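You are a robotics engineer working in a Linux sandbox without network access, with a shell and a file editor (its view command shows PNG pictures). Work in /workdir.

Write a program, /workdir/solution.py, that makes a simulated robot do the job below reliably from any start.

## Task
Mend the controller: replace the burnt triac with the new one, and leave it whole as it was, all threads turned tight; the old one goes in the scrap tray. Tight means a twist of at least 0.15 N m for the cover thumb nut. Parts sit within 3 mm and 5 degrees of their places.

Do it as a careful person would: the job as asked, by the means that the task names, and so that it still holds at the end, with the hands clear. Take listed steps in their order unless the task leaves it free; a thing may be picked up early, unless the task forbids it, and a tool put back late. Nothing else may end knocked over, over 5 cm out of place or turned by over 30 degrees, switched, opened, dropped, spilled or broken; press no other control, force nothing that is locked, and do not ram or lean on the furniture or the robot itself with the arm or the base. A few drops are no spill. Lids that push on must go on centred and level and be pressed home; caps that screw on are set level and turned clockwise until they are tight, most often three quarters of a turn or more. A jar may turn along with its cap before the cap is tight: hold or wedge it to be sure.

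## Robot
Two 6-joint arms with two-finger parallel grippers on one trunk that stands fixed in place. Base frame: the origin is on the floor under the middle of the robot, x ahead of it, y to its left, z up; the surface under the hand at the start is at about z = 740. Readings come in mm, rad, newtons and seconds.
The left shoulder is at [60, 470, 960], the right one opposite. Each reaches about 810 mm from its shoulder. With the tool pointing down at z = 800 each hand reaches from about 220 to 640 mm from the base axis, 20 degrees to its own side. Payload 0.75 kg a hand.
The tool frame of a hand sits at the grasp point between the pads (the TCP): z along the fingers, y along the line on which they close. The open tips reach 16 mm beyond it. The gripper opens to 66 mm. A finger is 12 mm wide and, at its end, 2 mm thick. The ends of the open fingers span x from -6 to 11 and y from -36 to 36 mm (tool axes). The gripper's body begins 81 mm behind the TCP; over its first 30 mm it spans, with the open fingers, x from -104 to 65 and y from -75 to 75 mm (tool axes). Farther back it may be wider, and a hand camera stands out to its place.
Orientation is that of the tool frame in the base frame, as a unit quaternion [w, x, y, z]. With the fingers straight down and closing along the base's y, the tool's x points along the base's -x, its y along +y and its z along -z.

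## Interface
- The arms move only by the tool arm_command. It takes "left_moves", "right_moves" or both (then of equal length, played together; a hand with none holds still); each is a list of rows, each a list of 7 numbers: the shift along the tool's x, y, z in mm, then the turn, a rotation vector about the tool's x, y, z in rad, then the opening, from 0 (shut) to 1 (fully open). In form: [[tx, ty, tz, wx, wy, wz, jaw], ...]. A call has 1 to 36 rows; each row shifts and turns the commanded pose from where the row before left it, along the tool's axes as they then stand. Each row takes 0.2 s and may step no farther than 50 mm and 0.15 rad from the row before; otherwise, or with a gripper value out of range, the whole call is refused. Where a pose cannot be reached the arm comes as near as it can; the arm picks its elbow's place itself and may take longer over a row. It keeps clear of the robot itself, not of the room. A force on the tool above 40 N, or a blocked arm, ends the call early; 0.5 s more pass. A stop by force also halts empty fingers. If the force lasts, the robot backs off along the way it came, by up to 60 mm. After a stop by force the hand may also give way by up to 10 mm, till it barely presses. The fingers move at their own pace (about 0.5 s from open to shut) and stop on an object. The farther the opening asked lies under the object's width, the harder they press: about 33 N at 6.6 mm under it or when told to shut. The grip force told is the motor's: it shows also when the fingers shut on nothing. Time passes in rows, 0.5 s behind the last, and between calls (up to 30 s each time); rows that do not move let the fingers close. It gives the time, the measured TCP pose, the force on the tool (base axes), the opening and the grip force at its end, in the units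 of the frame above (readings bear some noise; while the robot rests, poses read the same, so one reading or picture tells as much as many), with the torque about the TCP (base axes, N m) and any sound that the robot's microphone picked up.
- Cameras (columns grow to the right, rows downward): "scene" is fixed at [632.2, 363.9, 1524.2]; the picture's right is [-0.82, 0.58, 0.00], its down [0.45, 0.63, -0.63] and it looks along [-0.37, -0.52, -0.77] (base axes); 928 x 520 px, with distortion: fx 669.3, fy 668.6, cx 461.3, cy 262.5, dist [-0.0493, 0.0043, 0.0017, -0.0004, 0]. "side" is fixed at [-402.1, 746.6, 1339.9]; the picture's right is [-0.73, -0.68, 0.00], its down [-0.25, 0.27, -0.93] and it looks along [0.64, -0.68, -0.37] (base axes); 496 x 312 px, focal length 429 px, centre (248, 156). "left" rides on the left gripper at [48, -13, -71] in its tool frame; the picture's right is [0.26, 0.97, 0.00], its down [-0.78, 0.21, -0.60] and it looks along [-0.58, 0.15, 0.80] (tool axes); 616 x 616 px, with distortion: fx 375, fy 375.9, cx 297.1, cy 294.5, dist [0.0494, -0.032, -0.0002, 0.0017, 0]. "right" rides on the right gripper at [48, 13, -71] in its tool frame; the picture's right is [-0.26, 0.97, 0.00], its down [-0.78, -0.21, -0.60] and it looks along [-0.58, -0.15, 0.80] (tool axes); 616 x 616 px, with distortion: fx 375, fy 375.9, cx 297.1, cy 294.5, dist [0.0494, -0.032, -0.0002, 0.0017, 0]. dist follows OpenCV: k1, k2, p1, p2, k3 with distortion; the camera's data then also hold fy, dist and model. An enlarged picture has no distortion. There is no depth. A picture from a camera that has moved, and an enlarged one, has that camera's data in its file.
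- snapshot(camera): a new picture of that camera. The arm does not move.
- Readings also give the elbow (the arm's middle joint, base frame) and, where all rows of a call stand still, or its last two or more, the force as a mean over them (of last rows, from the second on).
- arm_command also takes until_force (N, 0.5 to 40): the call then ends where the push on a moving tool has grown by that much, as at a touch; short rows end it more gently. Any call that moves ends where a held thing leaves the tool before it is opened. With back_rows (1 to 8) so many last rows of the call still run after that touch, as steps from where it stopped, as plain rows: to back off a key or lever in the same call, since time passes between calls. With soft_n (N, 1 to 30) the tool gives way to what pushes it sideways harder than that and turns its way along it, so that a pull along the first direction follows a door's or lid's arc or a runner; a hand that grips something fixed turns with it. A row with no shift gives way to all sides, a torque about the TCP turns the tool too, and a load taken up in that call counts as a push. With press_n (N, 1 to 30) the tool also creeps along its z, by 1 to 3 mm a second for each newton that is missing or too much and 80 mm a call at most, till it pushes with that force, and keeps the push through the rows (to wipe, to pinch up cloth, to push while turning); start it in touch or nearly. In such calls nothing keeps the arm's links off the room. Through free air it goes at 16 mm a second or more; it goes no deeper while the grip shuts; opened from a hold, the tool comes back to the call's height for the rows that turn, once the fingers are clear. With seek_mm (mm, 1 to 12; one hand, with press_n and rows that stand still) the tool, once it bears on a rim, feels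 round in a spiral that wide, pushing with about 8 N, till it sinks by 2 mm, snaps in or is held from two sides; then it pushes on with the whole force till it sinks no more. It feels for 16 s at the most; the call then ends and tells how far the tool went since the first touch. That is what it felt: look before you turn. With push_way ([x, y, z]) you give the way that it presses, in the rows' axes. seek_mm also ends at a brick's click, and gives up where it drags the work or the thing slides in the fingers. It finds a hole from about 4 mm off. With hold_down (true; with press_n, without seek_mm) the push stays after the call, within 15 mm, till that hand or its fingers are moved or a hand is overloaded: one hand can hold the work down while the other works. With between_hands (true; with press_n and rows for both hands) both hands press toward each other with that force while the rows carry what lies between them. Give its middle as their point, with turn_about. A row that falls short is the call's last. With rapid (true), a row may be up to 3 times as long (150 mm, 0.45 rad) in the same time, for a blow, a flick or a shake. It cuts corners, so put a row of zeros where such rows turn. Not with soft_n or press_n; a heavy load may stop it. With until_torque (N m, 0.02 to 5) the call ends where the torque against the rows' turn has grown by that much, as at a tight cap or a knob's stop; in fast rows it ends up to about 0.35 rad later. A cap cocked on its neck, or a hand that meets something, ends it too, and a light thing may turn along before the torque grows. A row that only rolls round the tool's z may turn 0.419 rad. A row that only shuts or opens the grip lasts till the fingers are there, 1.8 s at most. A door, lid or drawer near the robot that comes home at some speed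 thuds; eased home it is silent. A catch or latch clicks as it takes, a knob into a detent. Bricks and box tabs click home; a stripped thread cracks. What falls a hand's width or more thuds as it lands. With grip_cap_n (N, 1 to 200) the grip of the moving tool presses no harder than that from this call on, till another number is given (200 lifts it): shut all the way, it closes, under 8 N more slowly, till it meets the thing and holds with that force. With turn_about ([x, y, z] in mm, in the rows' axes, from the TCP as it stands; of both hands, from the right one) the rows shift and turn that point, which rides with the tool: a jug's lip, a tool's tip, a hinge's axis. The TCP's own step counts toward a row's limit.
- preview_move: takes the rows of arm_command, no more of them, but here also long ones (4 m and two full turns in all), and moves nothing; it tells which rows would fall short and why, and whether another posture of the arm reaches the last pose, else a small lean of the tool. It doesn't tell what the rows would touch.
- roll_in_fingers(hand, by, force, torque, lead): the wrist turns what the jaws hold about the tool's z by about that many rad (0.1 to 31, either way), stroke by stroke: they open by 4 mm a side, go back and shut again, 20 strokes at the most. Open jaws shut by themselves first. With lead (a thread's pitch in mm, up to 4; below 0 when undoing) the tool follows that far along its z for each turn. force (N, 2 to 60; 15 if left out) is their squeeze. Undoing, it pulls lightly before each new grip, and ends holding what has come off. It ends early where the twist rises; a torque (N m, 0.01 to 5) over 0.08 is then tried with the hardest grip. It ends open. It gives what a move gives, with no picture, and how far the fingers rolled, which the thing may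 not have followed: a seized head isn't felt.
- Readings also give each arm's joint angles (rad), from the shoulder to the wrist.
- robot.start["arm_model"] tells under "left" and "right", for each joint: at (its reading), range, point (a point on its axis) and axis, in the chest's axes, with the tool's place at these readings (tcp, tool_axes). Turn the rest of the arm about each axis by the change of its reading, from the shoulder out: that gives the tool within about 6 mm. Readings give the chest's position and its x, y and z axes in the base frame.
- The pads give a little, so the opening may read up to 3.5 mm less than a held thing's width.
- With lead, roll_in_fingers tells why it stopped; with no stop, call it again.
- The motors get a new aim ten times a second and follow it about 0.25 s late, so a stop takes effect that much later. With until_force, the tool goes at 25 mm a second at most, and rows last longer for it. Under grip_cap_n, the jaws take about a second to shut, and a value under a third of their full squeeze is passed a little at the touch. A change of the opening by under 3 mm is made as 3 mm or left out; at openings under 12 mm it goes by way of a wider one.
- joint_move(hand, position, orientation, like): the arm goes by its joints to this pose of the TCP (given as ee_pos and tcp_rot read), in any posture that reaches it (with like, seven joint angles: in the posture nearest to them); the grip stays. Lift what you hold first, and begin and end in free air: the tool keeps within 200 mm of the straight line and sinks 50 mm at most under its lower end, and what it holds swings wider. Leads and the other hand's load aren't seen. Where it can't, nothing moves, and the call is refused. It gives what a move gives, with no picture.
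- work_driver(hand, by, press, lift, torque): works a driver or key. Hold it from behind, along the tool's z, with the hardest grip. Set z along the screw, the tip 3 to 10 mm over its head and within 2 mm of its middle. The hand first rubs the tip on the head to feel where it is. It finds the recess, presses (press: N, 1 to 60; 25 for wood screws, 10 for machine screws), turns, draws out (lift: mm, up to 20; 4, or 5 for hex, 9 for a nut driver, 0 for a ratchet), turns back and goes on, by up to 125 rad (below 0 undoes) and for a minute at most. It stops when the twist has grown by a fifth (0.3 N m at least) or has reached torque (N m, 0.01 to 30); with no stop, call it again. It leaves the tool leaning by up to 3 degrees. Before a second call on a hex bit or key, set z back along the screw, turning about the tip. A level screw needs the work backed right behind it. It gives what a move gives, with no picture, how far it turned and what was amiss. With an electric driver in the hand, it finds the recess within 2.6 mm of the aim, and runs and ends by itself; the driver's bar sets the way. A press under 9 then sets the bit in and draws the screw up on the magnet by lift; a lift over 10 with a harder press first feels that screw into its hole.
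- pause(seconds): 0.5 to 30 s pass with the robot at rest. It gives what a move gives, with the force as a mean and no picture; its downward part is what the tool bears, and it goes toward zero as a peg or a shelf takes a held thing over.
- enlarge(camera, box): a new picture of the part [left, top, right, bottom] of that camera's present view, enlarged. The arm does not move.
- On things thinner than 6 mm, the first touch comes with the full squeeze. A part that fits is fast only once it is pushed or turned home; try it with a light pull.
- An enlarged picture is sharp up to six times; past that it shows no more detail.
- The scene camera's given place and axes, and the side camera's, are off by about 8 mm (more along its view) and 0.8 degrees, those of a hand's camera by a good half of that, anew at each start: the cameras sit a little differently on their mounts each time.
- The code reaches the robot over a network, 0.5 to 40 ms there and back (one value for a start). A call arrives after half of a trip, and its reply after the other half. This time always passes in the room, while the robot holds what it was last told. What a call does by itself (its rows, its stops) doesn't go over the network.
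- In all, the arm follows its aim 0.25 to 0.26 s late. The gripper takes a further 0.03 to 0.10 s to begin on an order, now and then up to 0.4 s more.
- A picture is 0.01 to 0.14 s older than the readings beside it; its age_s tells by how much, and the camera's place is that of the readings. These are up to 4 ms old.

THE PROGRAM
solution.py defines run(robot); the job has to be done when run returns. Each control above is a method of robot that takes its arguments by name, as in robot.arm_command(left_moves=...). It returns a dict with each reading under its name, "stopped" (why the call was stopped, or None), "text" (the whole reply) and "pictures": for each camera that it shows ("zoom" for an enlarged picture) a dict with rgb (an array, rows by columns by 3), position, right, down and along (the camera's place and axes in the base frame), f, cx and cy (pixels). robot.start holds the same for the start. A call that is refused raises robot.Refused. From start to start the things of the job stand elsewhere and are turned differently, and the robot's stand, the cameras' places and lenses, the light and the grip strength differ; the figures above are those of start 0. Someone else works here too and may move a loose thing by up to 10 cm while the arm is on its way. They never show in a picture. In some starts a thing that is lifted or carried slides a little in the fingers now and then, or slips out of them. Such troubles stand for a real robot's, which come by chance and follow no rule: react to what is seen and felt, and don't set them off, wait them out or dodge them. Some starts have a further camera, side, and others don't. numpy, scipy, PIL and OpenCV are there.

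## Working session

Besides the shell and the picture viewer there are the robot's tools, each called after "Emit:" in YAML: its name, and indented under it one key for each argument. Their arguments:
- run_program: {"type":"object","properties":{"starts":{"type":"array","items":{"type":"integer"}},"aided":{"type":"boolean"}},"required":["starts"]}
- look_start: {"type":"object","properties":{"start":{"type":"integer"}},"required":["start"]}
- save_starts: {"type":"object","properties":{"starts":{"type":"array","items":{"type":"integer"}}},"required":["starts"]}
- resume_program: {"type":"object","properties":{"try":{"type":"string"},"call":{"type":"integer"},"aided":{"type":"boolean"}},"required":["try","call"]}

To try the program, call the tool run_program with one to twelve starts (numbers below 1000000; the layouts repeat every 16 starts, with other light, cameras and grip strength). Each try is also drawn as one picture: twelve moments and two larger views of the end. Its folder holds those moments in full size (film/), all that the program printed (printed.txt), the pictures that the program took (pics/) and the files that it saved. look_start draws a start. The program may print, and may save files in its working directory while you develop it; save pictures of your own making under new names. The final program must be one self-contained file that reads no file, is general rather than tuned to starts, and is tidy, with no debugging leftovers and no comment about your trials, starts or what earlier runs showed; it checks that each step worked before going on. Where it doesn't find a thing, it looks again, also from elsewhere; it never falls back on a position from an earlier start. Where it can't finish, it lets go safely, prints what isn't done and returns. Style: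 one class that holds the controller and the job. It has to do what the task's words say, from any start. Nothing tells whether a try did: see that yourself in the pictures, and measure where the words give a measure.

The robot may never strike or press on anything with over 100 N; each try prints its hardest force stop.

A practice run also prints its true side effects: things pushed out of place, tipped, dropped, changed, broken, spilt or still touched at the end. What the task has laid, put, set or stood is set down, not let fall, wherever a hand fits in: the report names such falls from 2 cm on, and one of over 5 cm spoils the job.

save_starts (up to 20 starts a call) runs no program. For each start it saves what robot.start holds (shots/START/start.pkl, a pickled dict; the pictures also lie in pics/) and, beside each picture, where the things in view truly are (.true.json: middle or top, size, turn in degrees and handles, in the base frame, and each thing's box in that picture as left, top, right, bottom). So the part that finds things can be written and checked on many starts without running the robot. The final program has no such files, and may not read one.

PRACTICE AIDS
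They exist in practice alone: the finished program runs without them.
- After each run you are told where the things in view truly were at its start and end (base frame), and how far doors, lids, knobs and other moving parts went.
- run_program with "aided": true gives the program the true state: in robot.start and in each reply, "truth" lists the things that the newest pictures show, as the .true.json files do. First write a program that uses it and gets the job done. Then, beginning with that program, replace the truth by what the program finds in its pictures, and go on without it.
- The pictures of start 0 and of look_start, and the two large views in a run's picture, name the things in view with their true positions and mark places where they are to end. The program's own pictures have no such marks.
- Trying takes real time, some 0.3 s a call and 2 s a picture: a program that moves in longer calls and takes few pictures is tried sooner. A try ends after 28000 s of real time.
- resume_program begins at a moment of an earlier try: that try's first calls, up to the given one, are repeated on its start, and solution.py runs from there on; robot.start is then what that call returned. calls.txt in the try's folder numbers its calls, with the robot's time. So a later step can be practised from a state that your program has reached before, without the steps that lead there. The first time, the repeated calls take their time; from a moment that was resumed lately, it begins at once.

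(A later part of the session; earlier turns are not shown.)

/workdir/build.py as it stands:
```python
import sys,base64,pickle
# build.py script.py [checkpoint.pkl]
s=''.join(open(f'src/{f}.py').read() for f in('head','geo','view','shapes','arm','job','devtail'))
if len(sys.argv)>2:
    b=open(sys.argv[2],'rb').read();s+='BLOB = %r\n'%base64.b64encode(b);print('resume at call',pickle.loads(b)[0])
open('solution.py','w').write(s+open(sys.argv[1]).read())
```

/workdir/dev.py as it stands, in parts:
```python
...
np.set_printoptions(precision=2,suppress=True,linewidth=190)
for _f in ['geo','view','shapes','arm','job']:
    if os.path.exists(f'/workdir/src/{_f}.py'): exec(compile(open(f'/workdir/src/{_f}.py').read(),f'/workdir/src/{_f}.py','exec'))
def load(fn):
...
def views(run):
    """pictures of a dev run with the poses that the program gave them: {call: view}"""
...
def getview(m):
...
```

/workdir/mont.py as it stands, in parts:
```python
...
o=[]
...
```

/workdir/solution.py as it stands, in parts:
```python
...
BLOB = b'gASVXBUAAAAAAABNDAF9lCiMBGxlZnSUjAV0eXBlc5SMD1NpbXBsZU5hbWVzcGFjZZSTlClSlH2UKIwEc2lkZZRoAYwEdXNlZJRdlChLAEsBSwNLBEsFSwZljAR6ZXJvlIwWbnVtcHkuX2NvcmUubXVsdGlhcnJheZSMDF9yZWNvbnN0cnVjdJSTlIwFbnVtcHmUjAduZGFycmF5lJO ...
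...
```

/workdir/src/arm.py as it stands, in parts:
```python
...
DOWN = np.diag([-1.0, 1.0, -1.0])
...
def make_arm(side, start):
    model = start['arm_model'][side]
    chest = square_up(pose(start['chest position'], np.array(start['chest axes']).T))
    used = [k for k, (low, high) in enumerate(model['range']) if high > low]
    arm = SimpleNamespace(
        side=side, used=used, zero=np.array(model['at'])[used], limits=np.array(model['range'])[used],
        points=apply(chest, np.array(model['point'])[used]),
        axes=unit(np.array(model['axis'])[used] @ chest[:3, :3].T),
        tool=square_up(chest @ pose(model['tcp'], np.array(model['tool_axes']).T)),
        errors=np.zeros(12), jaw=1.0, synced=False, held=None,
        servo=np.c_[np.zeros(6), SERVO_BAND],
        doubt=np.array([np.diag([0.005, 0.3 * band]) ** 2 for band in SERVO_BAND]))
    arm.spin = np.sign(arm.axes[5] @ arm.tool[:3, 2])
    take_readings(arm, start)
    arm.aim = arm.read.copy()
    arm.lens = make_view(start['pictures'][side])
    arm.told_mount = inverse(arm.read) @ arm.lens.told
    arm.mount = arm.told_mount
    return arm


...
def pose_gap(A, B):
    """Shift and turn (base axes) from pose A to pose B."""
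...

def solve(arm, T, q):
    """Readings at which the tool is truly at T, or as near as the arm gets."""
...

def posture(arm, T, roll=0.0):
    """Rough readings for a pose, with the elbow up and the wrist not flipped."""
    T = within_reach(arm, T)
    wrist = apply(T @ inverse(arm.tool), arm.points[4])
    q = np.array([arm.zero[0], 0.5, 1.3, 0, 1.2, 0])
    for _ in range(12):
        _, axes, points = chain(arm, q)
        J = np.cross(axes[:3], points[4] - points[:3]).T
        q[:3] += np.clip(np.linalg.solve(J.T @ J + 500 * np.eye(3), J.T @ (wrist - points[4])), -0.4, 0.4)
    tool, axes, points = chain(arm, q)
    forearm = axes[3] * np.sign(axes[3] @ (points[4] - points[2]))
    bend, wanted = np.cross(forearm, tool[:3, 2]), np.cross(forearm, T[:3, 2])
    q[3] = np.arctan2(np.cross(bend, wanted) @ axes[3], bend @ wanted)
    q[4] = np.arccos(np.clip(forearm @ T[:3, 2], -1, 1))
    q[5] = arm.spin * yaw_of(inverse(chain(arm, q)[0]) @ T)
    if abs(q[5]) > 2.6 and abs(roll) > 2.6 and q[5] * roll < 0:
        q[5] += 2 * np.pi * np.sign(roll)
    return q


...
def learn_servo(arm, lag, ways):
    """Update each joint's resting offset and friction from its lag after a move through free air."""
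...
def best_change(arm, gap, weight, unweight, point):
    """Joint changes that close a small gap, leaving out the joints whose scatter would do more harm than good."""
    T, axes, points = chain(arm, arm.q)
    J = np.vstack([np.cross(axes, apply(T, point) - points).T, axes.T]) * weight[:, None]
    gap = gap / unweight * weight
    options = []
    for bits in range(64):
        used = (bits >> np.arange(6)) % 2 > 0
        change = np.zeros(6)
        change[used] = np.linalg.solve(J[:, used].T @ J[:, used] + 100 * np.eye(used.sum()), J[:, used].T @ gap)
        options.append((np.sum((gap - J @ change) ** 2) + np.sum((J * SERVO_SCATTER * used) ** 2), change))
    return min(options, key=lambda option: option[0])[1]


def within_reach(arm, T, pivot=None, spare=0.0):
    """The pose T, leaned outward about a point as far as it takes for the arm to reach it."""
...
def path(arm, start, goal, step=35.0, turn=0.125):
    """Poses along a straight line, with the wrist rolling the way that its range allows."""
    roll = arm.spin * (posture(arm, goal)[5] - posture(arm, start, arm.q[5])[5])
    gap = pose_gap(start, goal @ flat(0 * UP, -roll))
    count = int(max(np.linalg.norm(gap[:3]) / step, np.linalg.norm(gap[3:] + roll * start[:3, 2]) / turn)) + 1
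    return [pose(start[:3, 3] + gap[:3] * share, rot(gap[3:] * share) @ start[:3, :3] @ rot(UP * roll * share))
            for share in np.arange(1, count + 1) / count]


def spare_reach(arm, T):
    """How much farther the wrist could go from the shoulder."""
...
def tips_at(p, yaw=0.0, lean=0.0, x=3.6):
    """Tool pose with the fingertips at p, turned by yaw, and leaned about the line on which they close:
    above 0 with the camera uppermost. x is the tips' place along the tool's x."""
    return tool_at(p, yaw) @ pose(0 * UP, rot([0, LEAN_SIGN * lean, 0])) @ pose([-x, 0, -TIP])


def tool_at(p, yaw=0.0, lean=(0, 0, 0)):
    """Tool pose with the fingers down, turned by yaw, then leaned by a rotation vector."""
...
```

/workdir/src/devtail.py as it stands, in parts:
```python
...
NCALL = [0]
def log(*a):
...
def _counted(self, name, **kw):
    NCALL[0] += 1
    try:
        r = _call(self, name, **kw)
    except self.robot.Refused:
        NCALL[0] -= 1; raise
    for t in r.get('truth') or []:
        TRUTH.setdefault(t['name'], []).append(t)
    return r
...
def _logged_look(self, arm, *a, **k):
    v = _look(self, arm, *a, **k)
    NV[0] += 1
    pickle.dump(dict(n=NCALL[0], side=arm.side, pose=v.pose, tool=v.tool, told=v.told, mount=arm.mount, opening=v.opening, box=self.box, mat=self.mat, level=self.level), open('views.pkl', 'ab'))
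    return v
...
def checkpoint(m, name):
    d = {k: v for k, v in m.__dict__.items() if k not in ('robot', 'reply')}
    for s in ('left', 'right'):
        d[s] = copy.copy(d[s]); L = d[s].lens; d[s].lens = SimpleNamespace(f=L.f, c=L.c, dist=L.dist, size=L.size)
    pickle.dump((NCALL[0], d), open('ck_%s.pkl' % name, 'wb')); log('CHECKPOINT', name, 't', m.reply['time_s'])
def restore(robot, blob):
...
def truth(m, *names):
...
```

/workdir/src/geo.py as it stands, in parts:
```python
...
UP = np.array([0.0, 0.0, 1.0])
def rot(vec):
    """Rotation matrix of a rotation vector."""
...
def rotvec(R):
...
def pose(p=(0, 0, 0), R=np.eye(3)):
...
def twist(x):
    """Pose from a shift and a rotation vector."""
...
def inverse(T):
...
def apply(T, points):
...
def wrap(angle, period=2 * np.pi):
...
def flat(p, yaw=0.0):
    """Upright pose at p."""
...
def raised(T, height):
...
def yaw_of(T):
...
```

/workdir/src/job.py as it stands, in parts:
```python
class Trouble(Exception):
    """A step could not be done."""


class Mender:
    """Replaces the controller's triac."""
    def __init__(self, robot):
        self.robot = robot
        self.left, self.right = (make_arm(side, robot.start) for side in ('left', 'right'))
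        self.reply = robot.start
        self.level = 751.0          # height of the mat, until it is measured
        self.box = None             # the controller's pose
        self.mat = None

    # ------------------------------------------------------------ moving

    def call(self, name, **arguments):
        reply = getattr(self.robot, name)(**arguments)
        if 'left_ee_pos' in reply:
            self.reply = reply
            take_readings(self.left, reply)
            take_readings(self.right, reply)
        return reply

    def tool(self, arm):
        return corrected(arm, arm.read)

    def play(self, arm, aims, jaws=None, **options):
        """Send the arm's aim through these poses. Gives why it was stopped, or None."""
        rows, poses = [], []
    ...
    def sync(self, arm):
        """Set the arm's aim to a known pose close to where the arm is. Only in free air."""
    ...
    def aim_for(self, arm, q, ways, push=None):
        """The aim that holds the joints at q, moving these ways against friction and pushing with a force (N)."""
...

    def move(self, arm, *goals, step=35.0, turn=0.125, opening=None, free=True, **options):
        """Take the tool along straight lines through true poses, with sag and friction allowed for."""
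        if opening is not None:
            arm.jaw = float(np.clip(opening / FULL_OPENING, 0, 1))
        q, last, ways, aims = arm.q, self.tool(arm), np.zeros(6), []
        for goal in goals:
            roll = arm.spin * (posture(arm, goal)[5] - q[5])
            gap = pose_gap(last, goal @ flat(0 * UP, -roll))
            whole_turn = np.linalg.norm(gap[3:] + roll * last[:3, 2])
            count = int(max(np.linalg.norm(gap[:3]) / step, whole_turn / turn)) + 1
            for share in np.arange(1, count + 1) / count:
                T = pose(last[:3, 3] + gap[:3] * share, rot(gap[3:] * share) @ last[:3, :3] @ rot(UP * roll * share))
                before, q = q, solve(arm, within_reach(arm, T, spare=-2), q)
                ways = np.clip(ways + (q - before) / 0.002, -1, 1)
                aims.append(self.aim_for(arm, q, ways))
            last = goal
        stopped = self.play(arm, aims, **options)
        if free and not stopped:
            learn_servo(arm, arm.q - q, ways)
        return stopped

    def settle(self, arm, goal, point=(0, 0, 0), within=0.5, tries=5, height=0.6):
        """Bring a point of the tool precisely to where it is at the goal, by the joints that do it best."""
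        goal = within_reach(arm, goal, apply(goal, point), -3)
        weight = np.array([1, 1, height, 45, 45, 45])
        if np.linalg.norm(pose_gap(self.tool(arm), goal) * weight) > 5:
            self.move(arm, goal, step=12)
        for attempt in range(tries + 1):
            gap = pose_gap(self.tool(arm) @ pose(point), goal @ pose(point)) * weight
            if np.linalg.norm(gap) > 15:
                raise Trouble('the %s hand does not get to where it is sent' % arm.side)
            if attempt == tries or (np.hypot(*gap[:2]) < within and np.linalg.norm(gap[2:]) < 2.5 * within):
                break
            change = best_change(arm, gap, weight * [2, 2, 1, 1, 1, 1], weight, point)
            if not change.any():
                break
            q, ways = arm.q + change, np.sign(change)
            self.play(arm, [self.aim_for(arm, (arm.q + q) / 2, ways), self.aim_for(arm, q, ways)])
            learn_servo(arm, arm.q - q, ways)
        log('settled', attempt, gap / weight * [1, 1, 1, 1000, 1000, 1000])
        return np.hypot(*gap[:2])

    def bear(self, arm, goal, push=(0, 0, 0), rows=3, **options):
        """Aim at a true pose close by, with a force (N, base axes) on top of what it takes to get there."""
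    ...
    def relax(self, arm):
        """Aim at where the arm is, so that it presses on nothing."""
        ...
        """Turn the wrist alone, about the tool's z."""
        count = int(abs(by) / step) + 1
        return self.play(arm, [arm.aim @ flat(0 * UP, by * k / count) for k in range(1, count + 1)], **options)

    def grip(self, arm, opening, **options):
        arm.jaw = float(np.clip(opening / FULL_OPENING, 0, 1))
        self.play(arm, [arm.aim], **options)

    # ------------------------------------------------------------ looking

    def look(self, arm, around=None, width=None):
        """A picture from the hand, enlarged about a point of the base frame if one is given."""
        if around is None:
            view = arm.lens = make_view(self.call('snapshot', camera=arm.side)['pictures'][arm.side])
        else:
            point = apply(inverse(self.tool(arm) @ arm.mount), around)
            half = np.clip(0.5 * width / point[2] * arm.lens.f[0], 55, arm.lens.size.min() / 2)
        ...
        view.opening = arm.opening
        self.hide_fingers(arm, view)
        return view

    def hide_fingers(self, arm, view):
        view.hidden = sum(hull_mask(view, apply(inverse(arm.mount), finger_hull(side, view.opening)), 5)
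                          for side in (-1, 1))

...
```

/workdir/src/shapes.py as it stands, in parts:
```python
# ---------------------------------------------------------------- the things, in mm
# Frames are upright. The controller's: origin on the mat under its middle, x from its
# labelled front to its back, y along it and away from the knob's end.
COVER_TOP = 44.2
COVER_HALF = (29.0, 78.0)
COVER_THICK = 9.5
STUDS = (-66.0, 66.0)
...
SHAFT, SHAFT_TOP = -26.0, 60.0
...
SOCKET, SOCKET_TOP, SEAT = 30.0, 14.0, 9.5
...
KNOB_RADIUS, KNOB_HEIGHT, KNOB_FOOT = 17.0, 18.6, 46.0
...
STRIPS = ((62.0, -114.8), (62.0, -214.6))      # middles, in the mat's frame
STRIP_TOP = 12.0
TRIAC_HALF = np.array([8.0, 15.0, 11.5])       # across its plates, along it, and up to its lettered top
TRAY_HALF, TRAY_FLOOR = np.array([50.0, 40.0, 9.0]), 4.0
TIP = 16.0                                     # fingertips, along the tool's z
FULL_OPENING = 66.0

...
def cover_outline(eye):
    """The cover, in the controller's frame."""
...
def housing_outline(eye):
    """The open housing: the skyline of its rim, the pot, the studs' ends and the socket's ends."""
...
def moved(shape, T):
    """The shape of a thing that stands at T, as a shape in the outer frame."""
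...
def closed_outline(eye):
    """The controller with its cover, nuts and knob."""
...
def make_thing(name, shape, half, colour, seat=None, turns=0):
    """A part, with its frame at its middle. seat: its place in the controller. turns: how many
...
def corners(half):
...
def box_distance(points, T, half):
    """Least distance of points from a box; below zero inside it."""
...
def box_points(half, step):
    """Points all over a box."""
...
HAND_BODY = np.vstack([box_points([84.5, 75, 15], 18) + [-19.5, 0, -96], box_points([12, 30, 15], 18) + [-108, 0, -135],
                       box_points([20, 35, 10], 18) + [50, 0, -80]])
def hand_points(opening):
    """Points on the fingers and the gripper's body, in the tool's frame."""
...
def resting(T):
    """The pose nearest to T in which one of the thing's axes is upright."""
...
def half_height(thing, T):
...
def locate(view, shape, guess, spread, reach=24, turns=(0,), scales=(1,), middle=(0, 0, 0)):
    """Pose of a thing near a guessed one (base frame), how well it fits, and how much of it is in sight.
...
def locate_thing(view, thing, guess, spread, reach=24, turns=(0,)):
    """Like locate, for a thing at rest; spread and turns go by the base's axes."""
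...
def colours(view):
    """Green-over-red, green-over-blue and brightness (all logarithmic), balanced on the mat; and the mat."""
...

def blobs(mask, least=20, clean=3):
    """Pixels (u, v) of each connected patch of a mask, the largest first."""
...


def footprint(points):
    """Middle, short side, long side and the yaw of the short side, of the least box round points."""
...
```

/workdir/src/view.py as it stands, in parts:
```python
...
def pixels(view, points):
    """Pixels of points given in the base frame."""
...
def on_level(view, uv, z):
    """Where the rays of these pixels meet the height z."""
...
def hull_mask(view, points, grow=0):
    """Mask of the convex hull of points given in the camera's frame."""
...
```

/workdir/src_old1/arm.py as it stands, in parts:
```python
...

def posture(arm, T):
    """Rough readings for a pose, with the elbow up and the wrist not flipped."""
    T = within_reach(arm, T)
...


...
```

```bash
cd /workdir && python3 - <<'E'
a=open('src/arm.py').read()
a=a.replace('''def posture(arm, T, roll=0.0):''','''def posture(arm, T):''').replace("    if abs(q[5]) > 2.6 and abs(roll) > 2.6 and q[5] * roll < 0:\n        q[5] += 2 * np.pi * np.sign(roll)\n","").replace("posture(arm, start, arm.q[5])","posture(arm, start)").replace("LEAN_SIGN * lean","lean")
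a=a.replace("errors=np.zeros(12), jaw=1.0, synced=False, held=None,","errors=np.zeros(12), jaw=1.0, synced=False, held=None, hold=None, width=None,")
open('src/arm.py','w').write(a)
j=open('src/job.py').read()
j=j.replace('''class Trouble(Exception):
    """A step could not be done."""


''','').replace('Trouble(','RuntimeError(')
j=j.replace('''        self.mat = None

''','''        self.mat = None
        self.make_things()

    def make_things(self):
        cover_middle = COVER_TOP - COVER_THICK / 2
        self.cover = make_thing('cover', moved(cover_outline, pose(-cover_middle * UP)), [*COVER_HALF, COVER_THICK / 2],
                                is_cream, cover_middle * UP, 1)
        self.knob = make_thing('knob', knob_outline, [17, 17, 9.3], is_black, [0, SHAFT, KNOB_FOOT + 9.3])
        self.nuts = [make_thing(name, nut_outline, [12, 12, 6.5], is_brass, [0, y, COVER_TOP + 6.5])
                     for name, y in zip(('right nut', 'left nut'), STUDS)]
        self.old = make_thing('burnt triac', burnt_outline, TRIAC_HALF, is_black, [0, SOCKET, SEAT + TRIAC_HALF[2]], 2)
        self.new = make_thing('new triac', triac_outline, TRIAC_HALF, is_blue, [0, SOCKET, SEAT + TRIAC_HALF[2]], 2)
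        self.new.fitted = False
        self.tray = make_thing('tray', tray_outline, TRAY_HALF, is_orange, None, 2)
        self.things = [self.cover, self.knob, *self.nuts, self.old, self.new, self.tray]

''',1)
old=j[j.index('    def move(self'):j.index('    def settle(')]
j=j.replace(old,'''    def move(self, arm, *goals, step=35.0, turn=0.125, opening=None, free=True):
        """Take the tool along straight lines through true poses, with sag and friction allowed for."""
        if opening is not None:
            arm.jaw = float(np.clip(opening / FULL_OPENING, 0, 1))
        q, ways, aims = arm.q, np.zeros(6), []
        for start, goal in zip((self.tool(arm),) + goals, goals):
            for T in path(arm, start, goal, step, turn):
                before, q = q, solve(arm, within_reach(arm, T, spare=-2), q)
                ways = np.clip(ways + (q - before) / 0.002, -1, 1)
                aims.append(self.aim_for(arm, q, ways))
        stopped = self.play(arm, aims)
        if stopped:
            raise RuntimeError('the %s hand was stopped: %s' % (arm.side, stopped))
        if free:
            learn_servo(arm, arm.q - q, ways)

''')
j=j.replace('''    # ------------------------------------------------------------ looking
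''','''    # ------------------------------------------------------------ keeping clear

    def obstacles(self, but=()):
        """Boxes (pose, half sizes) round all that stands on the table."""
        top = 65.0 if self.knob.fitted else SHAFT_TOP
        boxes = [(self.box @ pose([0, 0, 22.1]), [29, 85, 22.1]), (self.box @ pose([0, SHAFT, top / 2]), [17, 17, top / 2])]
        boxes += [(self.box @ pose([0, y, 28.6]), [12, 12, 28.6]) for y in STUDS]
        boxes = [] if 'housing' in but else boxes
        boxes += [(self.mat @ pose([x, y, STRIP_TOP / 2]), [30, 5, STRIP_TOP / 2]) for x, y in STRIPS]
        boxes.append((self.mat @ pose([150, 0, -10], rot([0, 0.3, 0])) @ pose([50, 0, 140]), [50, 260, 140]))   # leaflet
        return boxes + [(thing.pose, thing.half) for thing in self.things
                        if thing.pose is not None and not thing.fitted and thing.name not in but
                        and thing is not self.left.held and thing is not self.right.held]

    def room(self, points, but=()):
        return min(box_distance(points, T, np.array(half)) for T, half in self.obstacles(but))

    def clearance(self, arm, poses, opening=None, but=()):
        """How near the hand and its load come to anything, at these poses of the tool."""
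        points = hand_points(arm.opening if opening is None else opening)
        if arm.held:
            points = np.vstack([points, apply(arm.hold, box_points(arm.held.half, 12))])
        return self.room(np.vstack([apply(T, points) for T in poses]), but)

    def travel(self, arm, goal, opening=None):
        """Go to a pose over all that is in the way, and no higher than that takes."""
        start = self.tool(arm)
        wide = max(arm.opening, opening or 0)
        enough = min(14, self.clearance(arm, [start], wide) - 1, self.clearance(arm, [goal], wide) - 1)
        low, high = sorted([start[2, 3], goal[2, 3]])
        for height in np.r_[low, np.arange(low + 15, high + 200, 15)]:
            stops = [raised(T, max(height - T[2, 3], 0)) for T in (start, goal)]
            poses = path(arm, *stops, 12, 0.15)
            lowest = min(apply(T, HAND_BODY)[:, 2].min() for T in poses)
            if self.clearance(arm, poses, wide) > (enough if height == low else 14) and lowest > self.level + 10:
                break
        if stops[0][2, 3] > start[2, 3] and not arm.synced:
            self.move(arm, stops[0], free=False)
        self.sync(arm)
        way = [T for T, end in zip(stops, (self.tool(arm), goal)) if T[2, 3] > end[2, 3] + 4]
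        self.move(arm, *way, goal, opening=opening)

    # ------------------------------------------------------------ looking
''')
j=j.replace('''        self.hide_fingers(arm, view)
        return view
''','''        self.hide_fingers(arm, view)
        view.clear = view.hidden
        if arm.held:
            view.hidden = view.hidden + hull_mask(view, apply(inverse(arm.mount) @ arm.hold, corners(arm.held.half + 2)))
        return view
''')
open('src/job.py','w').write(j)
s=open('src/shapes.py').read()
s=s.replace('''def blobs(''','''def is_cream(a, b, light):
    return (a > -0.16) & (a < 0.1) & (b < 0.36) & (light > 0.2)


def is_black(a, b, light):
    return (a < 0.15) & (b < 0.35) & (b > -0.2) & (light < -0.15)


def is_brass(a, b, light):
    return (a < -0.08) & (b > 0.66)


def is_blue(a, b, light):
    return (a > 0.2) & (b < -0.18)


def is_orange(a, b, light):
    return (a < -0.42) & (a + b < 0.08)


def blobs(''')
open('src/shapes.py','w').write(s)
b=open('build.py').read()
open('build.py','w').write(b.replace("'job','devtail'","'job','work','devtail'"))
d=open('dev.py').read()
d=d.replace("""for _f in ['geo','view','shapes','arm','job']:
    if os.path.exists(f'/workdir/src/{_f}.py'): exec(compile(open(f'/workdir/src/{_f}.py').read(),f'/workdir/src/{_f}.py','exec'))""","""exec(compile(''.join(open(f'/workdir/src/{_f}.py').read() for _f in ['geo','view','shapes','arm','job','work']),'src','exec'))""")
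open('dev.py','w').write(d)
t=open('src/devtail.py').read()
t=t.replace("""    pickle.dump((NCALL[0], d),""","""    things = d.pop('things')
    for k in ('cover', 'knob', 'nuts', 'old', 'new', 'tray'): d.pop(k)
    d['state'] = [{k: v for k, v in t.__dict__.items() if k not in ('shape', 'colour', 'half', 'seat', 'turns')} for t in things]
    for s in ('left', 'right'): d[s].held = d[s].held and [t.name for t in things].index(d[s].held.name) + 1
    pickle.dump((NCALL[0], d),""")
t=t.replace("""    return m
def show""","""    m.make_things()
    for t, s in zip(m.things, m.__dict__.pop('state', [])): t.__dict__.update(s)
    for a in (m.left, m.right): a.held = m.things[a.held - 1] if a.held else None
    return m
def show""")
t=t.replace("box=self.box, mat=self.mat, level=self.level)","box=self.box, mat=self.mat, level=self.level, held=arm.held and arm.held.name, hold=getattr(arm, 'hold', None), poses={t.name: t.pose for t in self.things})")
t=t.replace("""    for t in r.get('truth') or []:""","""    snd = [l for l in r.get('text', '').split('\\n') if 'sound' in l.lower() or 'hear' in l.lower()]
    if snd or r.get('stopped'): log('!!', r.get('stopped'), snd)
    for t in r.get('truth') or []:""")
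open('src/devtail.py','w').write(t)
E
cat > src/work.py <<'E'

    # ------------------------------------------------------------ finding things

    def controller_outline(self, eye):
        if not self.cover.fitted:
            return housing_outline(eye)
        return closed_outline(eye) if all(t.fitted for t in [self.knob, *self.nuts]) else cover_outline(eye)

    def see_controller(self, arm, near):
        """Measure the controller anew, so that its pose is truest at a point (own frame)."""
        found = locate(self.look(arm), self.controller_outline, self.box, [4, 4, 2, .01, .01, .04], 30, (0, -0.05, 0.05))
        log('controller', found.fit, found.seen, pose_gap(self.box, found.pose) * [1, 1, 1, 57, 57, 57])
        if found.fit < 0.45 or found.seen < 0.25:
            self.lost = True
            raise RuntimeError('the controller is not where it was')
        self.box = flat(apply(found.pose, near), yaw_of(found.pose)) @ pose(-np.array(near, float))
        for thing in self.things:
            if thing.fitted:
                thing.pose = self.box @ thing.seat

    def sight(self, arm, thing):
        """Measure a loose thing anew, near where it was. Tells whether it is there."""
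        size = 2 * np.linalg.norm(thing.half)
        view = self.look(arm, thing.pose[:3, 3], size + 45)
        reach = int(min(16 * view.f[0] / np.linalg.norm(view.pose[:3, 3] - thing.pose[:3, 3]), 110))
        found = locate_thing(view, thing, thing.pose, [8, 8, 1.5, .01, .01, .3 if thing.turns else .001], reach,
                             (0, -0.15, 0.15) if thing.turns else (0,))
        log('sight', thing.name, found.fit, found.seen, pose_gap(thing.pose, found.pose) * [1, 1, 1, 57, 57, 57])
        if found.fit < 0.55 or found.seen < 0.4:
            return False
        thing.pose = resting(found.pose)
        return True

    def spot(self, view, thing):
        """The pose of a thing that lies anywhere in a wide view, or None."""
        mask = thing.colour(*colours(view)[:3]) & (view.hidden == 0)
        mask = cv2.morphologyEx(mask.astype(np.uint8), cv2.MORPH_CLOSE, np.ones((7, 7)))
        rests = [np.eye(3)]
        if thing in (self.new, self.old):
            rests = [rot([0, -np.pi / 2, 0]), np.eye(3), rot([np.pi / 2, 0, 0]), rot([0, np.pi, 0])]
        others = [t.pose[:3, 3] for t in self.things if t.colour is thing.colour and t is not thing and t.pose is not None]
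        best = None
        for patch in blobs(mask, 120, 5):
            points = on_level(view, patch, self.level + thing.half.min())
            middle, short, long, yaw = footprint(points)
            if not (1.2 * thing.half.min() < short and 1.3 * thing.half.max() < long < 2.8 * np.linalg.norm(thing.half)):
                continue
            if np.hypot(*(middle - self.mat[:2, 3])) > 420 or any(np.hypot(*(middle - p[:2])) < 15 for p in others):
                continue
            for R in rests:
                guess = pose([*middle, self.level + half_height(thing, pose(0 * UP, R))], rot(UP * yaw) @ R)
                turns = np.arange(0, 6.28, np.pi / 18) if thing.turns else (0,)
                found = locate_thing(view, thing, guess, [10, 10, 3, .01, .01, 9 if thing.turns else .001], 14, turns)
                log('  spot', thing.name, middle, short, long, found.fit, found.seen)
                if found.fit > 0.65 and found.seen > 0.55 and (best is None or found.fit > best.fit + 0.05):
                    best = found
        return best and resting(best.pose)

    def search(self, arm, thing, near):
        """Look for a thing round a place, from one lookout after another."""
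        thing.pose = None
        for x, y in ((-40, 0), (-120, 0), (-70, 100), (-70, -100), (20, 60), (20, -60), (-150, 130), (-150, -130)):
            p = [np.clip(near[0] + x, 270, self.mat[0, 3] + 40), near[1] + y, self.level + 160]
            self.travel(arm, within_reach(arm, tool_at(p), spare=15), FULL_OPENING)
            thing.pose = self.spot(self.look(arm), thing)
            if thing.pose is not None:
                log('found', thing.name, thing.pose[:3, 3], np.degrees(rotvec(thing.pose[:3, :3])))
                return
        raise RuntimeError('the %s is not to be found' % thing.name)

    # ------------------------------------------------------------ taking and putting

    def approach(self, arm, thing, grasp, opening):
        """Hover over a loose thing and measure it. grasp: the tool's pose in the thing's frame."""
        before = thing.pose
        self.travel(arm, raised(before @ grasp, 2 * half_height(thing, before) + 20), opening)
        if not self.sight(arm, thing):
            self.search(arm, thing, before[:3, 3])
            raise RuntimeError('the %s was not where it had been' % thing.name)

    def close_on(self, arm, goal, width, above=20.0):
        """Lower the open hand to a pose, and shut it on something of this width."""
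        self.move(arm, raised(goal, above), step=20)
        self.settle(arm, raised(goal, above), TIPS, 1.5, 2)
        self.move(arm, goal, step=8)
        self.settle(arm, goal, TIPS, 0.8, 3)
        self.relax(arm)
        self.grip(arm, 0)
        log('gripped', arm.opening)
        if not width - 4.5 < arm.opening < width + 1.5:
            self.grip(arm, min(width + 14, FULL_OPENING))
            self.move(arm, raised(goal, above), free=False)
            raise RuntimeError('the %s hand closed to %.0f mm on a thing of %.0f mm' % (arm.side, arm.opening, width))

    def note_hold(self, arm, thing, grasp):
        """The thing is in the hand: squared by the fingers, and otherwise as it stood."""
        off = inverse(self.tool(arm)) @ thing.pose @ grasp
        arm.hold = twist([off[0, 3], 0, off[2, 3], 0, rotvec(off[:3, :3])[1], 0]) @ inverse(grasp)
        arm.held, arm.width, thing.fitted = thing, arm.opening, False

    def take(self, arm, thing, grasp):
        width = 2 * np.abs(grasp[:3, 1]) @ thing.half if thing.turns else 2 * thing.half[0]
        self.approach(arm, thing, grasp, min(width + 14, FULL_OPENING))
        self.close_on(arm, thing.pose @ grasp, width, 2 * half_height(thing, thing.pose) + 2)
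        self.note_hold(arm, thing, grasp)
        self.move(arm, raised(self.tool(arm), 15), step=10, free=False)

    def check_hold(self, arm):
        """Measure how the held thing sits in the fingers."""
        thing = arm.held
        if arm.opening > arm.width - 5:
            view = self.look(arm, apply(self.tool(arm) @ arm.hold, 0 * UP), 2 * np.linalg.norm(thing.half) + 25)
            view.hidden = view.clear
            found = locate(view, moved(thing.shape, pose(-TIPS) @ arm.hold), view.tool @ pose(TIPS),
                           [4, 0.3, 3, .01, .2, .01], 60, middle=arm.hold[:3, 3] - TIPS)
            slip = inverse(view.tool @ pose(TIPS)) @ found.pose
            log('hold', thing.name, found.fit, found.seen, pose_gap(np.eye(4), slip) * [1, 1, 1, 57, 57, 57])
            if found.fit > 0.45:
                arm.hold = pose(TIPS) @ slip @ pose(-TIPS) @ arm.hold
                return
        raise RuntimeError('the %s has slipped' % thing.name)

    def hover_with(self, arm, goal, height):
        """Carry the held thing to a height over its goal."""
        self.travel(arm, raised(goal, height) @ inverse(arm.hold))
        self.check_hold(arm)

    def let_go(self, arm, rise, spread=12):
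        thing = arm.held
        self.relax(arm)
        thing.pose, arm.held = resting(self.tool(arm) @ arm.hold), None
        self.grip(arm, arm.width + spread + 2)
        self.move(arm, raised(self.tool(arm), rise), step=15, free=False)

    def put_down(self, arm, goal):
        """Set the held thing down, at a pose in which it just touches."""
        thing = arm.held
        self.hover_with(arm, goal, 16)
        tool = goal @ inverse(arm.hold)
        self.move(arm, raised(tool, 6), step=8)
        self.settle(arm, raised(tool, 6), TIPS, 1.5, 1)
        self.bear(arm, raised(tool, -1.5), -2 * UP, 4)
        log('put', thing.name, pose_gap(tool, self.tool(arm)) * [1, 1, 1, 57, 57, 57])
        self.let_go(arm, 2 * half_height(thing, goal) + 18)
        thing.pose[2, 3] = goal[2, 3] - half_height(thing, goal) + half_height(thing, thing.pose)

    # ------------------------------------------------------------ the new triac

    def feasible(self, arm, tool, opening, thing):
        """Room that the hand has at a pose of the tool; below zero if the arm can't take it well."""
        q = posture(arm, tool)
        if spare_reach(arm, raised(tool, 40)) < 15 or abs(q[5]) > 2.7 or abs(q[3]) > 1.3 or not 0.35 < q[4] < 2.05:
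            return -1
        points = apply(tool, hand_points(opening))
        return min(self.room(points, [thing.name]), points[:, 0].min() - 170)

    def flip_plan(self, start):
        """Room, grasp and goal for tipping the triac from a pose a quarter turn towards upright."""
        arm, thing = self.left, self.new
        rising = start[:3, 2] if abs(start[2, 2]) < 0.7 else start[:3, 0] * np.sign(start[1, 0])
        yaw = np.arctan2(rising[1], rising[0]) + np.pi
        tool = tips_at(start[:3, 3] - 1.5 * UP, yaw, -0.73)
        grasp = inverse(start) @ tool
        width = 2 * np.abs(grasp[:3, 1]) @ thing.half + 14
        plans = []
        for heading in (1.0, 1.3, 0.7):
            R = rot(UP * (heading - yaw)) @ rot(tool[:3, 1] * 1.38) @ start[:3, :3]
            goal = pose([*start[:2, 3], self.level + half_height(thing, pose(0 * UP, R))], R)
            plans.append((min(self.feasible(arm, T, width, thing) for T in (tool, goal @ grasp)), grasp, goal))
        return max(plans, key=lambda plan: min(plan[0], 10))

    def insertion_grasp(self, start):
        """Room and grasp for taking the upright triac by its faces."""
        plans = []
        for yaw in (np.pi / 2, -np.pi / 2):
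            grasp = tips_at([0, 0, 2.0], yaw, 0.6)
            plans.append((self.feasible(self.left, start @ grasp, 30, self.new), grasp))
        return next((plan for plan in plans if plan[0] > 6), plans[0])

    def shift_triac(self):
        """Turn the triac and move it to where the next grasp has room."""
        arm, thing = self.left, self.new
        start = thing.pose
        plan = self.insertion_grasp if start[2, 2] > 0.7 else self.flip_plan
        level_axes = [axis for axis in (1, 0, 2) if abs(start[2, axis]) < 0.7]
        grasps = []
        for axis in level_axes:
            for sign in (1, -1):
                yaw = wrap(np.arctan2(*(sign * start[1::-1, axis])) - np.pi / 2)
                tool = within_reach(arm, tips_at(start[:3, 3] - 2 * UP, yaw), start[:3, 3], 45)
                room = self.feasible(arm, tool, 2 * thing.half[axis] + 14, thing)
                grasps.append((min(room, 8) - abs(yaw) - (axis != level_axes[0]), inverse(start) @ tool))
        grasp = max(grasps, key=lambda g: g[0])[1]
        spots = [apply(self.mat, [x, y, 0])[:2] for x in range(-75, 50, 20) for y in range(90, 251, 20)]
        spots.sort(key=lambda p: np.hypot(*(p - start[:2, 3])))
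        best = (0, None)
        for p in spots:
            if self.room([[*p, self.level + 8]], [thing.name]) < 25:
                continue
            for turn in sorted(np.arange(-np.pi, np.pi, np.pi / 8), key=abs):
                goal = pose([*p, start[2, 3]], rot(UP * turn) @ start[:3, :3])
                room = self.feasible(arm, goal @ grasp, 44, thing)
                if room > best[0]:
                    room = min(room, plan(goal)[0], plan(goal @ flat(0 * UP, 0))[0])
                    best = max(best, (room, goal), key=lambda b: b[0])
            if best[0] > 14:
                break
        if best[1] is None:
            raise RuntimeError('there is no room to turn the new triac')
        log('shift', best[0], best[1][:3, 3])
        self.take(arm, thing, grasp)
        self.put_down(arm, best[1])
E
python3 - <<'E'
s=open('/workdir/src/shapes.py').read()
s=s.replace("FULL_OPENING = 66.0","TIPS = np.array([3.6, 0.0, TIP])               # the point between them\nFULL_OPENING = 66.0")
open('/workdir/src/shapes.py','w').write(s)
E
cat > a16.py <<'E'
from dev import *
m=Mender.__new__(Mender);m.__dict__.update(pickle.load(open('runs/020_start0/ck_scrapped.pkl','rb'))[1]);m.make_things()
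M=views('runs/020_start0')
for k in [k for k in M if 'zoom' not in M[k]['file']][1:5]:
    v=getview(M[k])
    for t in (m.new,m.tray):
        t0=time.process_time();T=m.spot(v,t);print(k,t.name,time.process_time()-t0,None if T is None else (T[:3,3],T[:3,2],T[:3,0]))
E
python3 a16.py
```

```text
  spot new triac [312.6   55.72] 31.641 32.466 0.982 1.000
  spot new triac [312.6   55.72] 31.641 32.466 0.392 1.000
  spot new triac [312.6   55.72] 31.641 32.466 0.367 1.000
  spot new triac [312.6   55.72] 31.641 32.466 0.434 1.000
278 new triac 0.36388594900000004 (array([314.72,  55.76, 762.03]), array([ 0.65,  0.76, -0.  ]), array([0., 0., 1.]))
  spot tray [414.22 103.72] 83.689 104.574 1.000 0.644
278 tray 0.07474014799999995 (array([414.94, 104.31, 763.42]), array([-0., -0.,  1.]), array([-0.99,  0.14, -0.  ]))
  spot new triac [318.06  56.14] 24.327 31.474 0.843 1.000
  spot new triac [318.06  56.14] 24.327 31.474 0.500 1.000
  spot new triac [318.06  56.14] 24.327 31.474 0.605 1.000
  spot new triac [318.06  56.14] 24.327 31.474 0.535 1.000
280 new triac 0.29679947799999995 (array([316.98,  55.87, 759.51]), array([ 0.66,  0.76, -0.  ]), array([0., 0., 1.]))
  spot tray [420.86 106.21] 85.331 109.806 0.941 1.000
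280 tray 0.07574304800000009 (array([418.34, 104.27, 762.19]), array([ 0., -0.,  1.]), array([-0.99,  0.14,  0.  ]))
  spot new triac [316.84  56.79] 26.345 31.460 0.964 1.000
  spot new triac [316.84  56.79] 26.345 31.460 0.416 1.000
  spot new triac [316.84  56.79] 26.345 31.460 0.361 1.000
  spot new triac [316.84  56.79] 26.345 31.460 0.452 1.000
283 new triac 0.35314382200000005 (array([316.73,  55.68, 759.59]), array([0.64, 0.77, 0.  ]), array([-0., -0.,  1.]))
  spot tray [419.96 108.24] 90.926 111.350 1.000 0.653
283 tray 0.07119036499999987 (array([417.86, 106.96, 760.01]), array([0., 0., 1.]), array([ 0.99, -0.13, -0.  ]))
  spot new triac [314.63  55.43] 24.430 34.983 0.982 1.000
  spot new triac [314.63  55.43] 24.430 34.983 0.456 1.000
  spot new triac [314.63  55.43] 24.430 34.983 0.464 1.000
  spot new triac [314.63  55.43] 24.430 34.983 0.456 1.000
287 new triac 0.315526843 (array([316.1 ,  55.49, 760.26]), array([ 0.65,  0.76, -0.  ]), array([ 0., -0.,  1.]))
287 tray 0.011459027999999982 None
```

```bash
cd /workdir && cat >> src/work.py <<'E'

    def fetch_new_triac(self):
        """Stand the new triac up, and take it by its faces."""
        arm, thing = self.left, self.new
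        for _ in range(6):
            upright = thing.pose[2, 2] > 0.7
            room, grasp, *goal = (self.insertion_grasp if upright else self.flip_plan)(thing.pose)
            log('plan', upright, room)
            if room < 6:
                self.shift_triac()
                continue
            self.take(arm, thing, grasp)
            if upright:
                return
            self.put_down(arm, goal[0])
        raise RuntimeError('the new triac does not stand up')
E
cat > e14.py <<'E'
def run(robot):
    m = restore(robot, BLOB)
    a, b = m.right, m.left
    for t in m.things: t.fitted = False
    for x in (a, b): x.held = None
    m.cover.pose = m.box @ pose([15,-172,STRIP_TOP+4.75])
    m.knob.pose = m.box @ pose([-95,-140,9.3])
    m.nuts[0].pose = m.box @ pose([-95,-80,6.5]); m.nuts[1].pose = m.box @ pose([-95,-30,6.5])
    v = m.look(b); m.new.pose = m.spot(v, m.new); m.tray.pose = m.spot(v, m.tray)
    put = m.put_down
    def put_down(*x):
        put(*x); m.look(b); truth(m, 'triac'); checkpoint(m, 'put%d' % NCALL[0])
    m.put_down = put_down
    m.fetch_new_triac()
    del m.put_down
    goal = m.box @ m.new.seat
    m.hover_with(b, goal, 40); m.see_controller(b, [0, SOCKET, SOCKET_TOP])
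    checkpoint(m, 'over')
E
python3 - <<'E'
s=open('/workdir/src/devtail.py').read()
s=s.replace("if k not in ('robot', 'reply')}","if k not in ('robot', 'reply') and not callable(v)}")
open('/workdir/src/devtail.py','w').write(s)
E
cat > a17.py <<'E'
from dev import *
m=Mender.__new__(Mender);m.__dict__.update(pickle.load(open('runs/020_start0/ck_scrapped.pkl','rb'))[1]);m.make_things()
for a in (m.left,m.right): a.held=None
box0=m.box;mat0=m.mat
for t in m.things:t.fitted=False
def take(arm,thing,grasp): m.g=grasp;print('  take yaw',np.degrees(yaw_of((thing.pose@grasp)[:3,:3]@DOWN)).round(),end='')
def put(arm,goal): m.new.pose=resting(goal);print(' put',apply(inverse(m.box),goal[:3,3]).round(),'u',goal[:3,2],end='')
m.take=take;m.put_down=put
log=lambda *a:print('',*[round(float(x)) if isinstance(x,float) else x for x in a[:3] if not isinstance(x,np.ndarray)],end='')
for s in range(16):
    t=json.load(open(f'shots/{s}/pics/000_scene.true.json'))['things']
    g=lambda n:[x for x in t if x['name']==n and 'centre' in x][0]
    h=g('controller housing')['centre'];a=g('triac');b=g('scrap tray')
    m.box=flat([*h[:2],m.level]);m.mat=m.box@pose([-45,0,0])
    m.tray.pose=flat([*b['centre'][:2],m.level+9],np.radians(b['yaw']))
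    m.new.pose=pose([*a['centre'][:2],m.level+8],rot(UP*np.radians(a['yaw']+90))@rot([0,-np.pi/2,0]))
    t0=time.process_time();print(s,end='')
    try:m.fetch_new_triac()
    except RuntimeError as e:print(e)
    print(' t',round(time.process_time()-t0,1))
E
python3 a17.py
```

```text
0plan False 8.305
  take yaw -130.0 put [-132.  156.   13.] u [-0.05 -0.18  0.98]plan True -54.634
shift 21.792 [324.    53.   766.09]
  take yaw -16.0 put [-120.  150.   13.] u [ 0. -0.  1.]plan True 27.732
  take yaw -106.0 t 0.2
1plan False 8.305
  take yaw -149.0 put [-122.  152.   13.] u [-0.05 -0.18  0.98]plan True 5.366
shift 25.599 [374.    53.   766.09]
  take yaw -16.0 put [-120.  150.   13.] u [ 0. -0.  1.]plan True 30.332
  take yaw -128.0 t 0.2
2plan False -25.653
shift 14.253 [324.   103.   761.28]
  take yaw 41.0 put [-120.  150.    8.] u [-1.    0.07  0.  ]plan False 14.253
  take yaw -4.0 put [-120.  150.   13.] u [-0.05 -0.18  0.98]plan True -42.634
shift 38.795 [324.   103.   766.09]
  take yaw -16.0 put [-120.  150.   13.] u [ 0. -0.  1.]plan True 38.795
  take yaw -106.0 t 1.2
3plan False -1
shift 25.892 [324.    73.   761.28]
  take yaw -62.0 put [-120.  170.    8.] u [-0.29 -0.96  0.  ]plan False 25.892
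  take yaw 73.0 put [-120.  170.   13.] u [-0.05 -0.18  0.98]plan True -42.634
shift 38.795 [324.    73.   766.09]
  take yaw -16.0 put [-120.  170.   13.] u [ 0. -0.  1.]plan True 38.795
  take yaw -106.0 t 0.7
4plan False 22.881
  take yaw -131.0 put [-111.  161.   13.] u [-0.1  -0.16  0.98]plan True -1
shift 56.326 [324.    73.   766.09]
  take yaw 57.0 put [-120.  170.   13.] u [-0.  0.  1.]plan True 56.326
  take yaw 57.0 t 0.1
5plan False 10.710
  take yaw 11.0 put [-108.  147.   13.] u [-0.1  -0.16  0.98]plan True -1
shift 18.002 [344.   103.   766.09]
  take yaw 57.0 put [-100.  150.   13.] u [ 0. -0.  1.]plan True 18.002
  take yaw -100.0 t 0.2
6plan False -1
shift 16.538 [314.   163.   761.28]
  take yaw -73.0 put [-80. 210.   8.] u [-0.47 -0.88  0.  ]plan False 16.538
  take yaw 62.0 put [-80. 210.  13.] u [-0.1  -0.16  0.98]plan True -1
shift 33.483 [314.   163.   766.09]
  take yaw 57.0 put [-80. 210.  13.] u [-0.  0.  1.]plan True 33.483
  take yaw 80.0 t 0.6
7plan False -1
shift 28.481 [324.   123.   761.28]
  take yaw -20.0 put [-120.  170.    8.] u [-0.34 -0.94  0.  ]plan False 28.481
  take yaw 70.0 put [-120.  170.   13.] u [-0.1  -0.16  0.98]plan True -1
shift 52.896 [324.   123.   766.09]
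  take yaw 57.0 put [-120.  170.   13.] u [-0.  0.  1.]plan True 68.103
  take yaw 80.0 t 0.5
8plan False -1
shift 17.221 [324.   153.   761.28]
  take yaw 2.0 put [-120.  250.    8.] u [0.35 0.94 0.  ]plan False 17.221
  take yaw -111.0 put [-120.  250.   13.] u [-0.1  -0.16  0.98]plan True 14.481
  take yaw -33.0 t 1.9
9plan False -10.674
shift 15.032 [324.   153.   761.28]
  take yaw 24.0 put [-120.  250.    8.] u [0.36 0.93 0.  ]plan False 15.032
  take yaw -111.0 put [-120.  250.   13.] u [-0.1  -0.16  0.98]plan True 16.110
  take yaw -33.0 t 2.9
10plan False 8.305
  take yaw -146.0 put [-90. 178.  13.] u [-0.1  -0.16  0.98]plan True -1
shift 38.483 [344.    73.   766.09]
  take yaw 57.0 put [-100.  170.   13.] u [-0.  0.  1.]plan True 38.483
  take yaw 80.0 t 0.2
11plan False -1
shift 14.253 [324.   103.   761.28]
  take yaw -10.0 put [-120.  150.    8.] u [-0.54 -0.84  0.  ]plan False 14.253
  take yaw 57.0 put [-120.  150.   13.] u [-0.05 -0.18  0.98]plan True -42.634
shift 38.795 [324.   103.   766.09]
  take yaw -16.0 put [-120.  150.   13.] u [ 0. -0.  1.]plan True 38.795
  take yaw -106.0 t 0.6
12plan False 6.662
  take yaw 73.0 put [-140.  118.   13.] u [-0.05 -0.18  0.98]plan True -62.634
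shift 38.795 [324.    63.   766.09]
  take yaw -16.0 put [-120.  110.   13.] u [ 0. -0.  1.]plan True 38.795
  take yaw -106.0 t 0.2
13plan False -1
shift 16.649 [324.    33.   761.28]
  take yaw -36.0 put [-120.  130.    8.] u [-0.59 -0.81  0.  ]plan False 16.649
  take yaw 54.0 put [-120.  130.   13.] u [-0.05 -0.18  0.98]plan True -42.634
shift 27.694 [324.    33.   766.09]
  take yaw -16.0 put [-120.  130.   13.] u [-0.  0.  1.]plan True 27.694
  take yaw 74.0 t 1.0
14plan False -1
shift 14.570 [324.   153.   761.28]
  take yaw -28.0 put [-120.  250.    8.] u [-0.47 -0.88  0.  ]plan False 14.570
  take yaw 62.0 put [-120.  250.   13.] u [-0.1  -0.16  0.98]plan True 17.917
  take yaw -33.0 t 8.2
15plan False 12.668
  take yaw 49.0 put [-76. 212.  13.] u [-0.05 -0.18  0.98]plan True 12.259
  take yaw -16.0 t 0.0
```

```bash
cd /workdir && cat > a18.py <<'E'
from dev import *
v=load('start0/pics/000_scene.png')
for z in (740,780,820,850,880,900):
    print(z,pixels(v,[[60,-470,z]]),on_level(v,[[362,45],[640,262],[928,490],[778,135]],z)[:,:2].ravel())
E
python3 a18.py; python3 mont.py view/a.png 2 520 shots/0/pics/000_side.png shots/6/pics/000_scene.png
```

```text
740 [[453.58 109.43]] [  92.5  -757.38   39.31   -3.59    4.69  457.36 -384.05  -72.22]
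780 [[453.4  91.8]] [ 120.03 -700.18   69.56   15.16   36.7   452.6  -332.21  -49.98]
820 [[453.21  73.3 ]] [ 147.56 -642.99   99.8    33.9    68.7   447.83 -280.37  -27.73]
850 [[453.06  58.81]] [ 168.21 -600.09  122.48   47.96   92.71  444.25 -241.5   -11.05]
880 [[452.9   43.76]] [ 188.85 -557.2   145.16   62.02  116.72  440.68 -202.62    5.64]
900 [[452.8   33.41]] [ 202.62 -528.6   160.28   71.39  132.72  438.29 -176.7    16.76]
```

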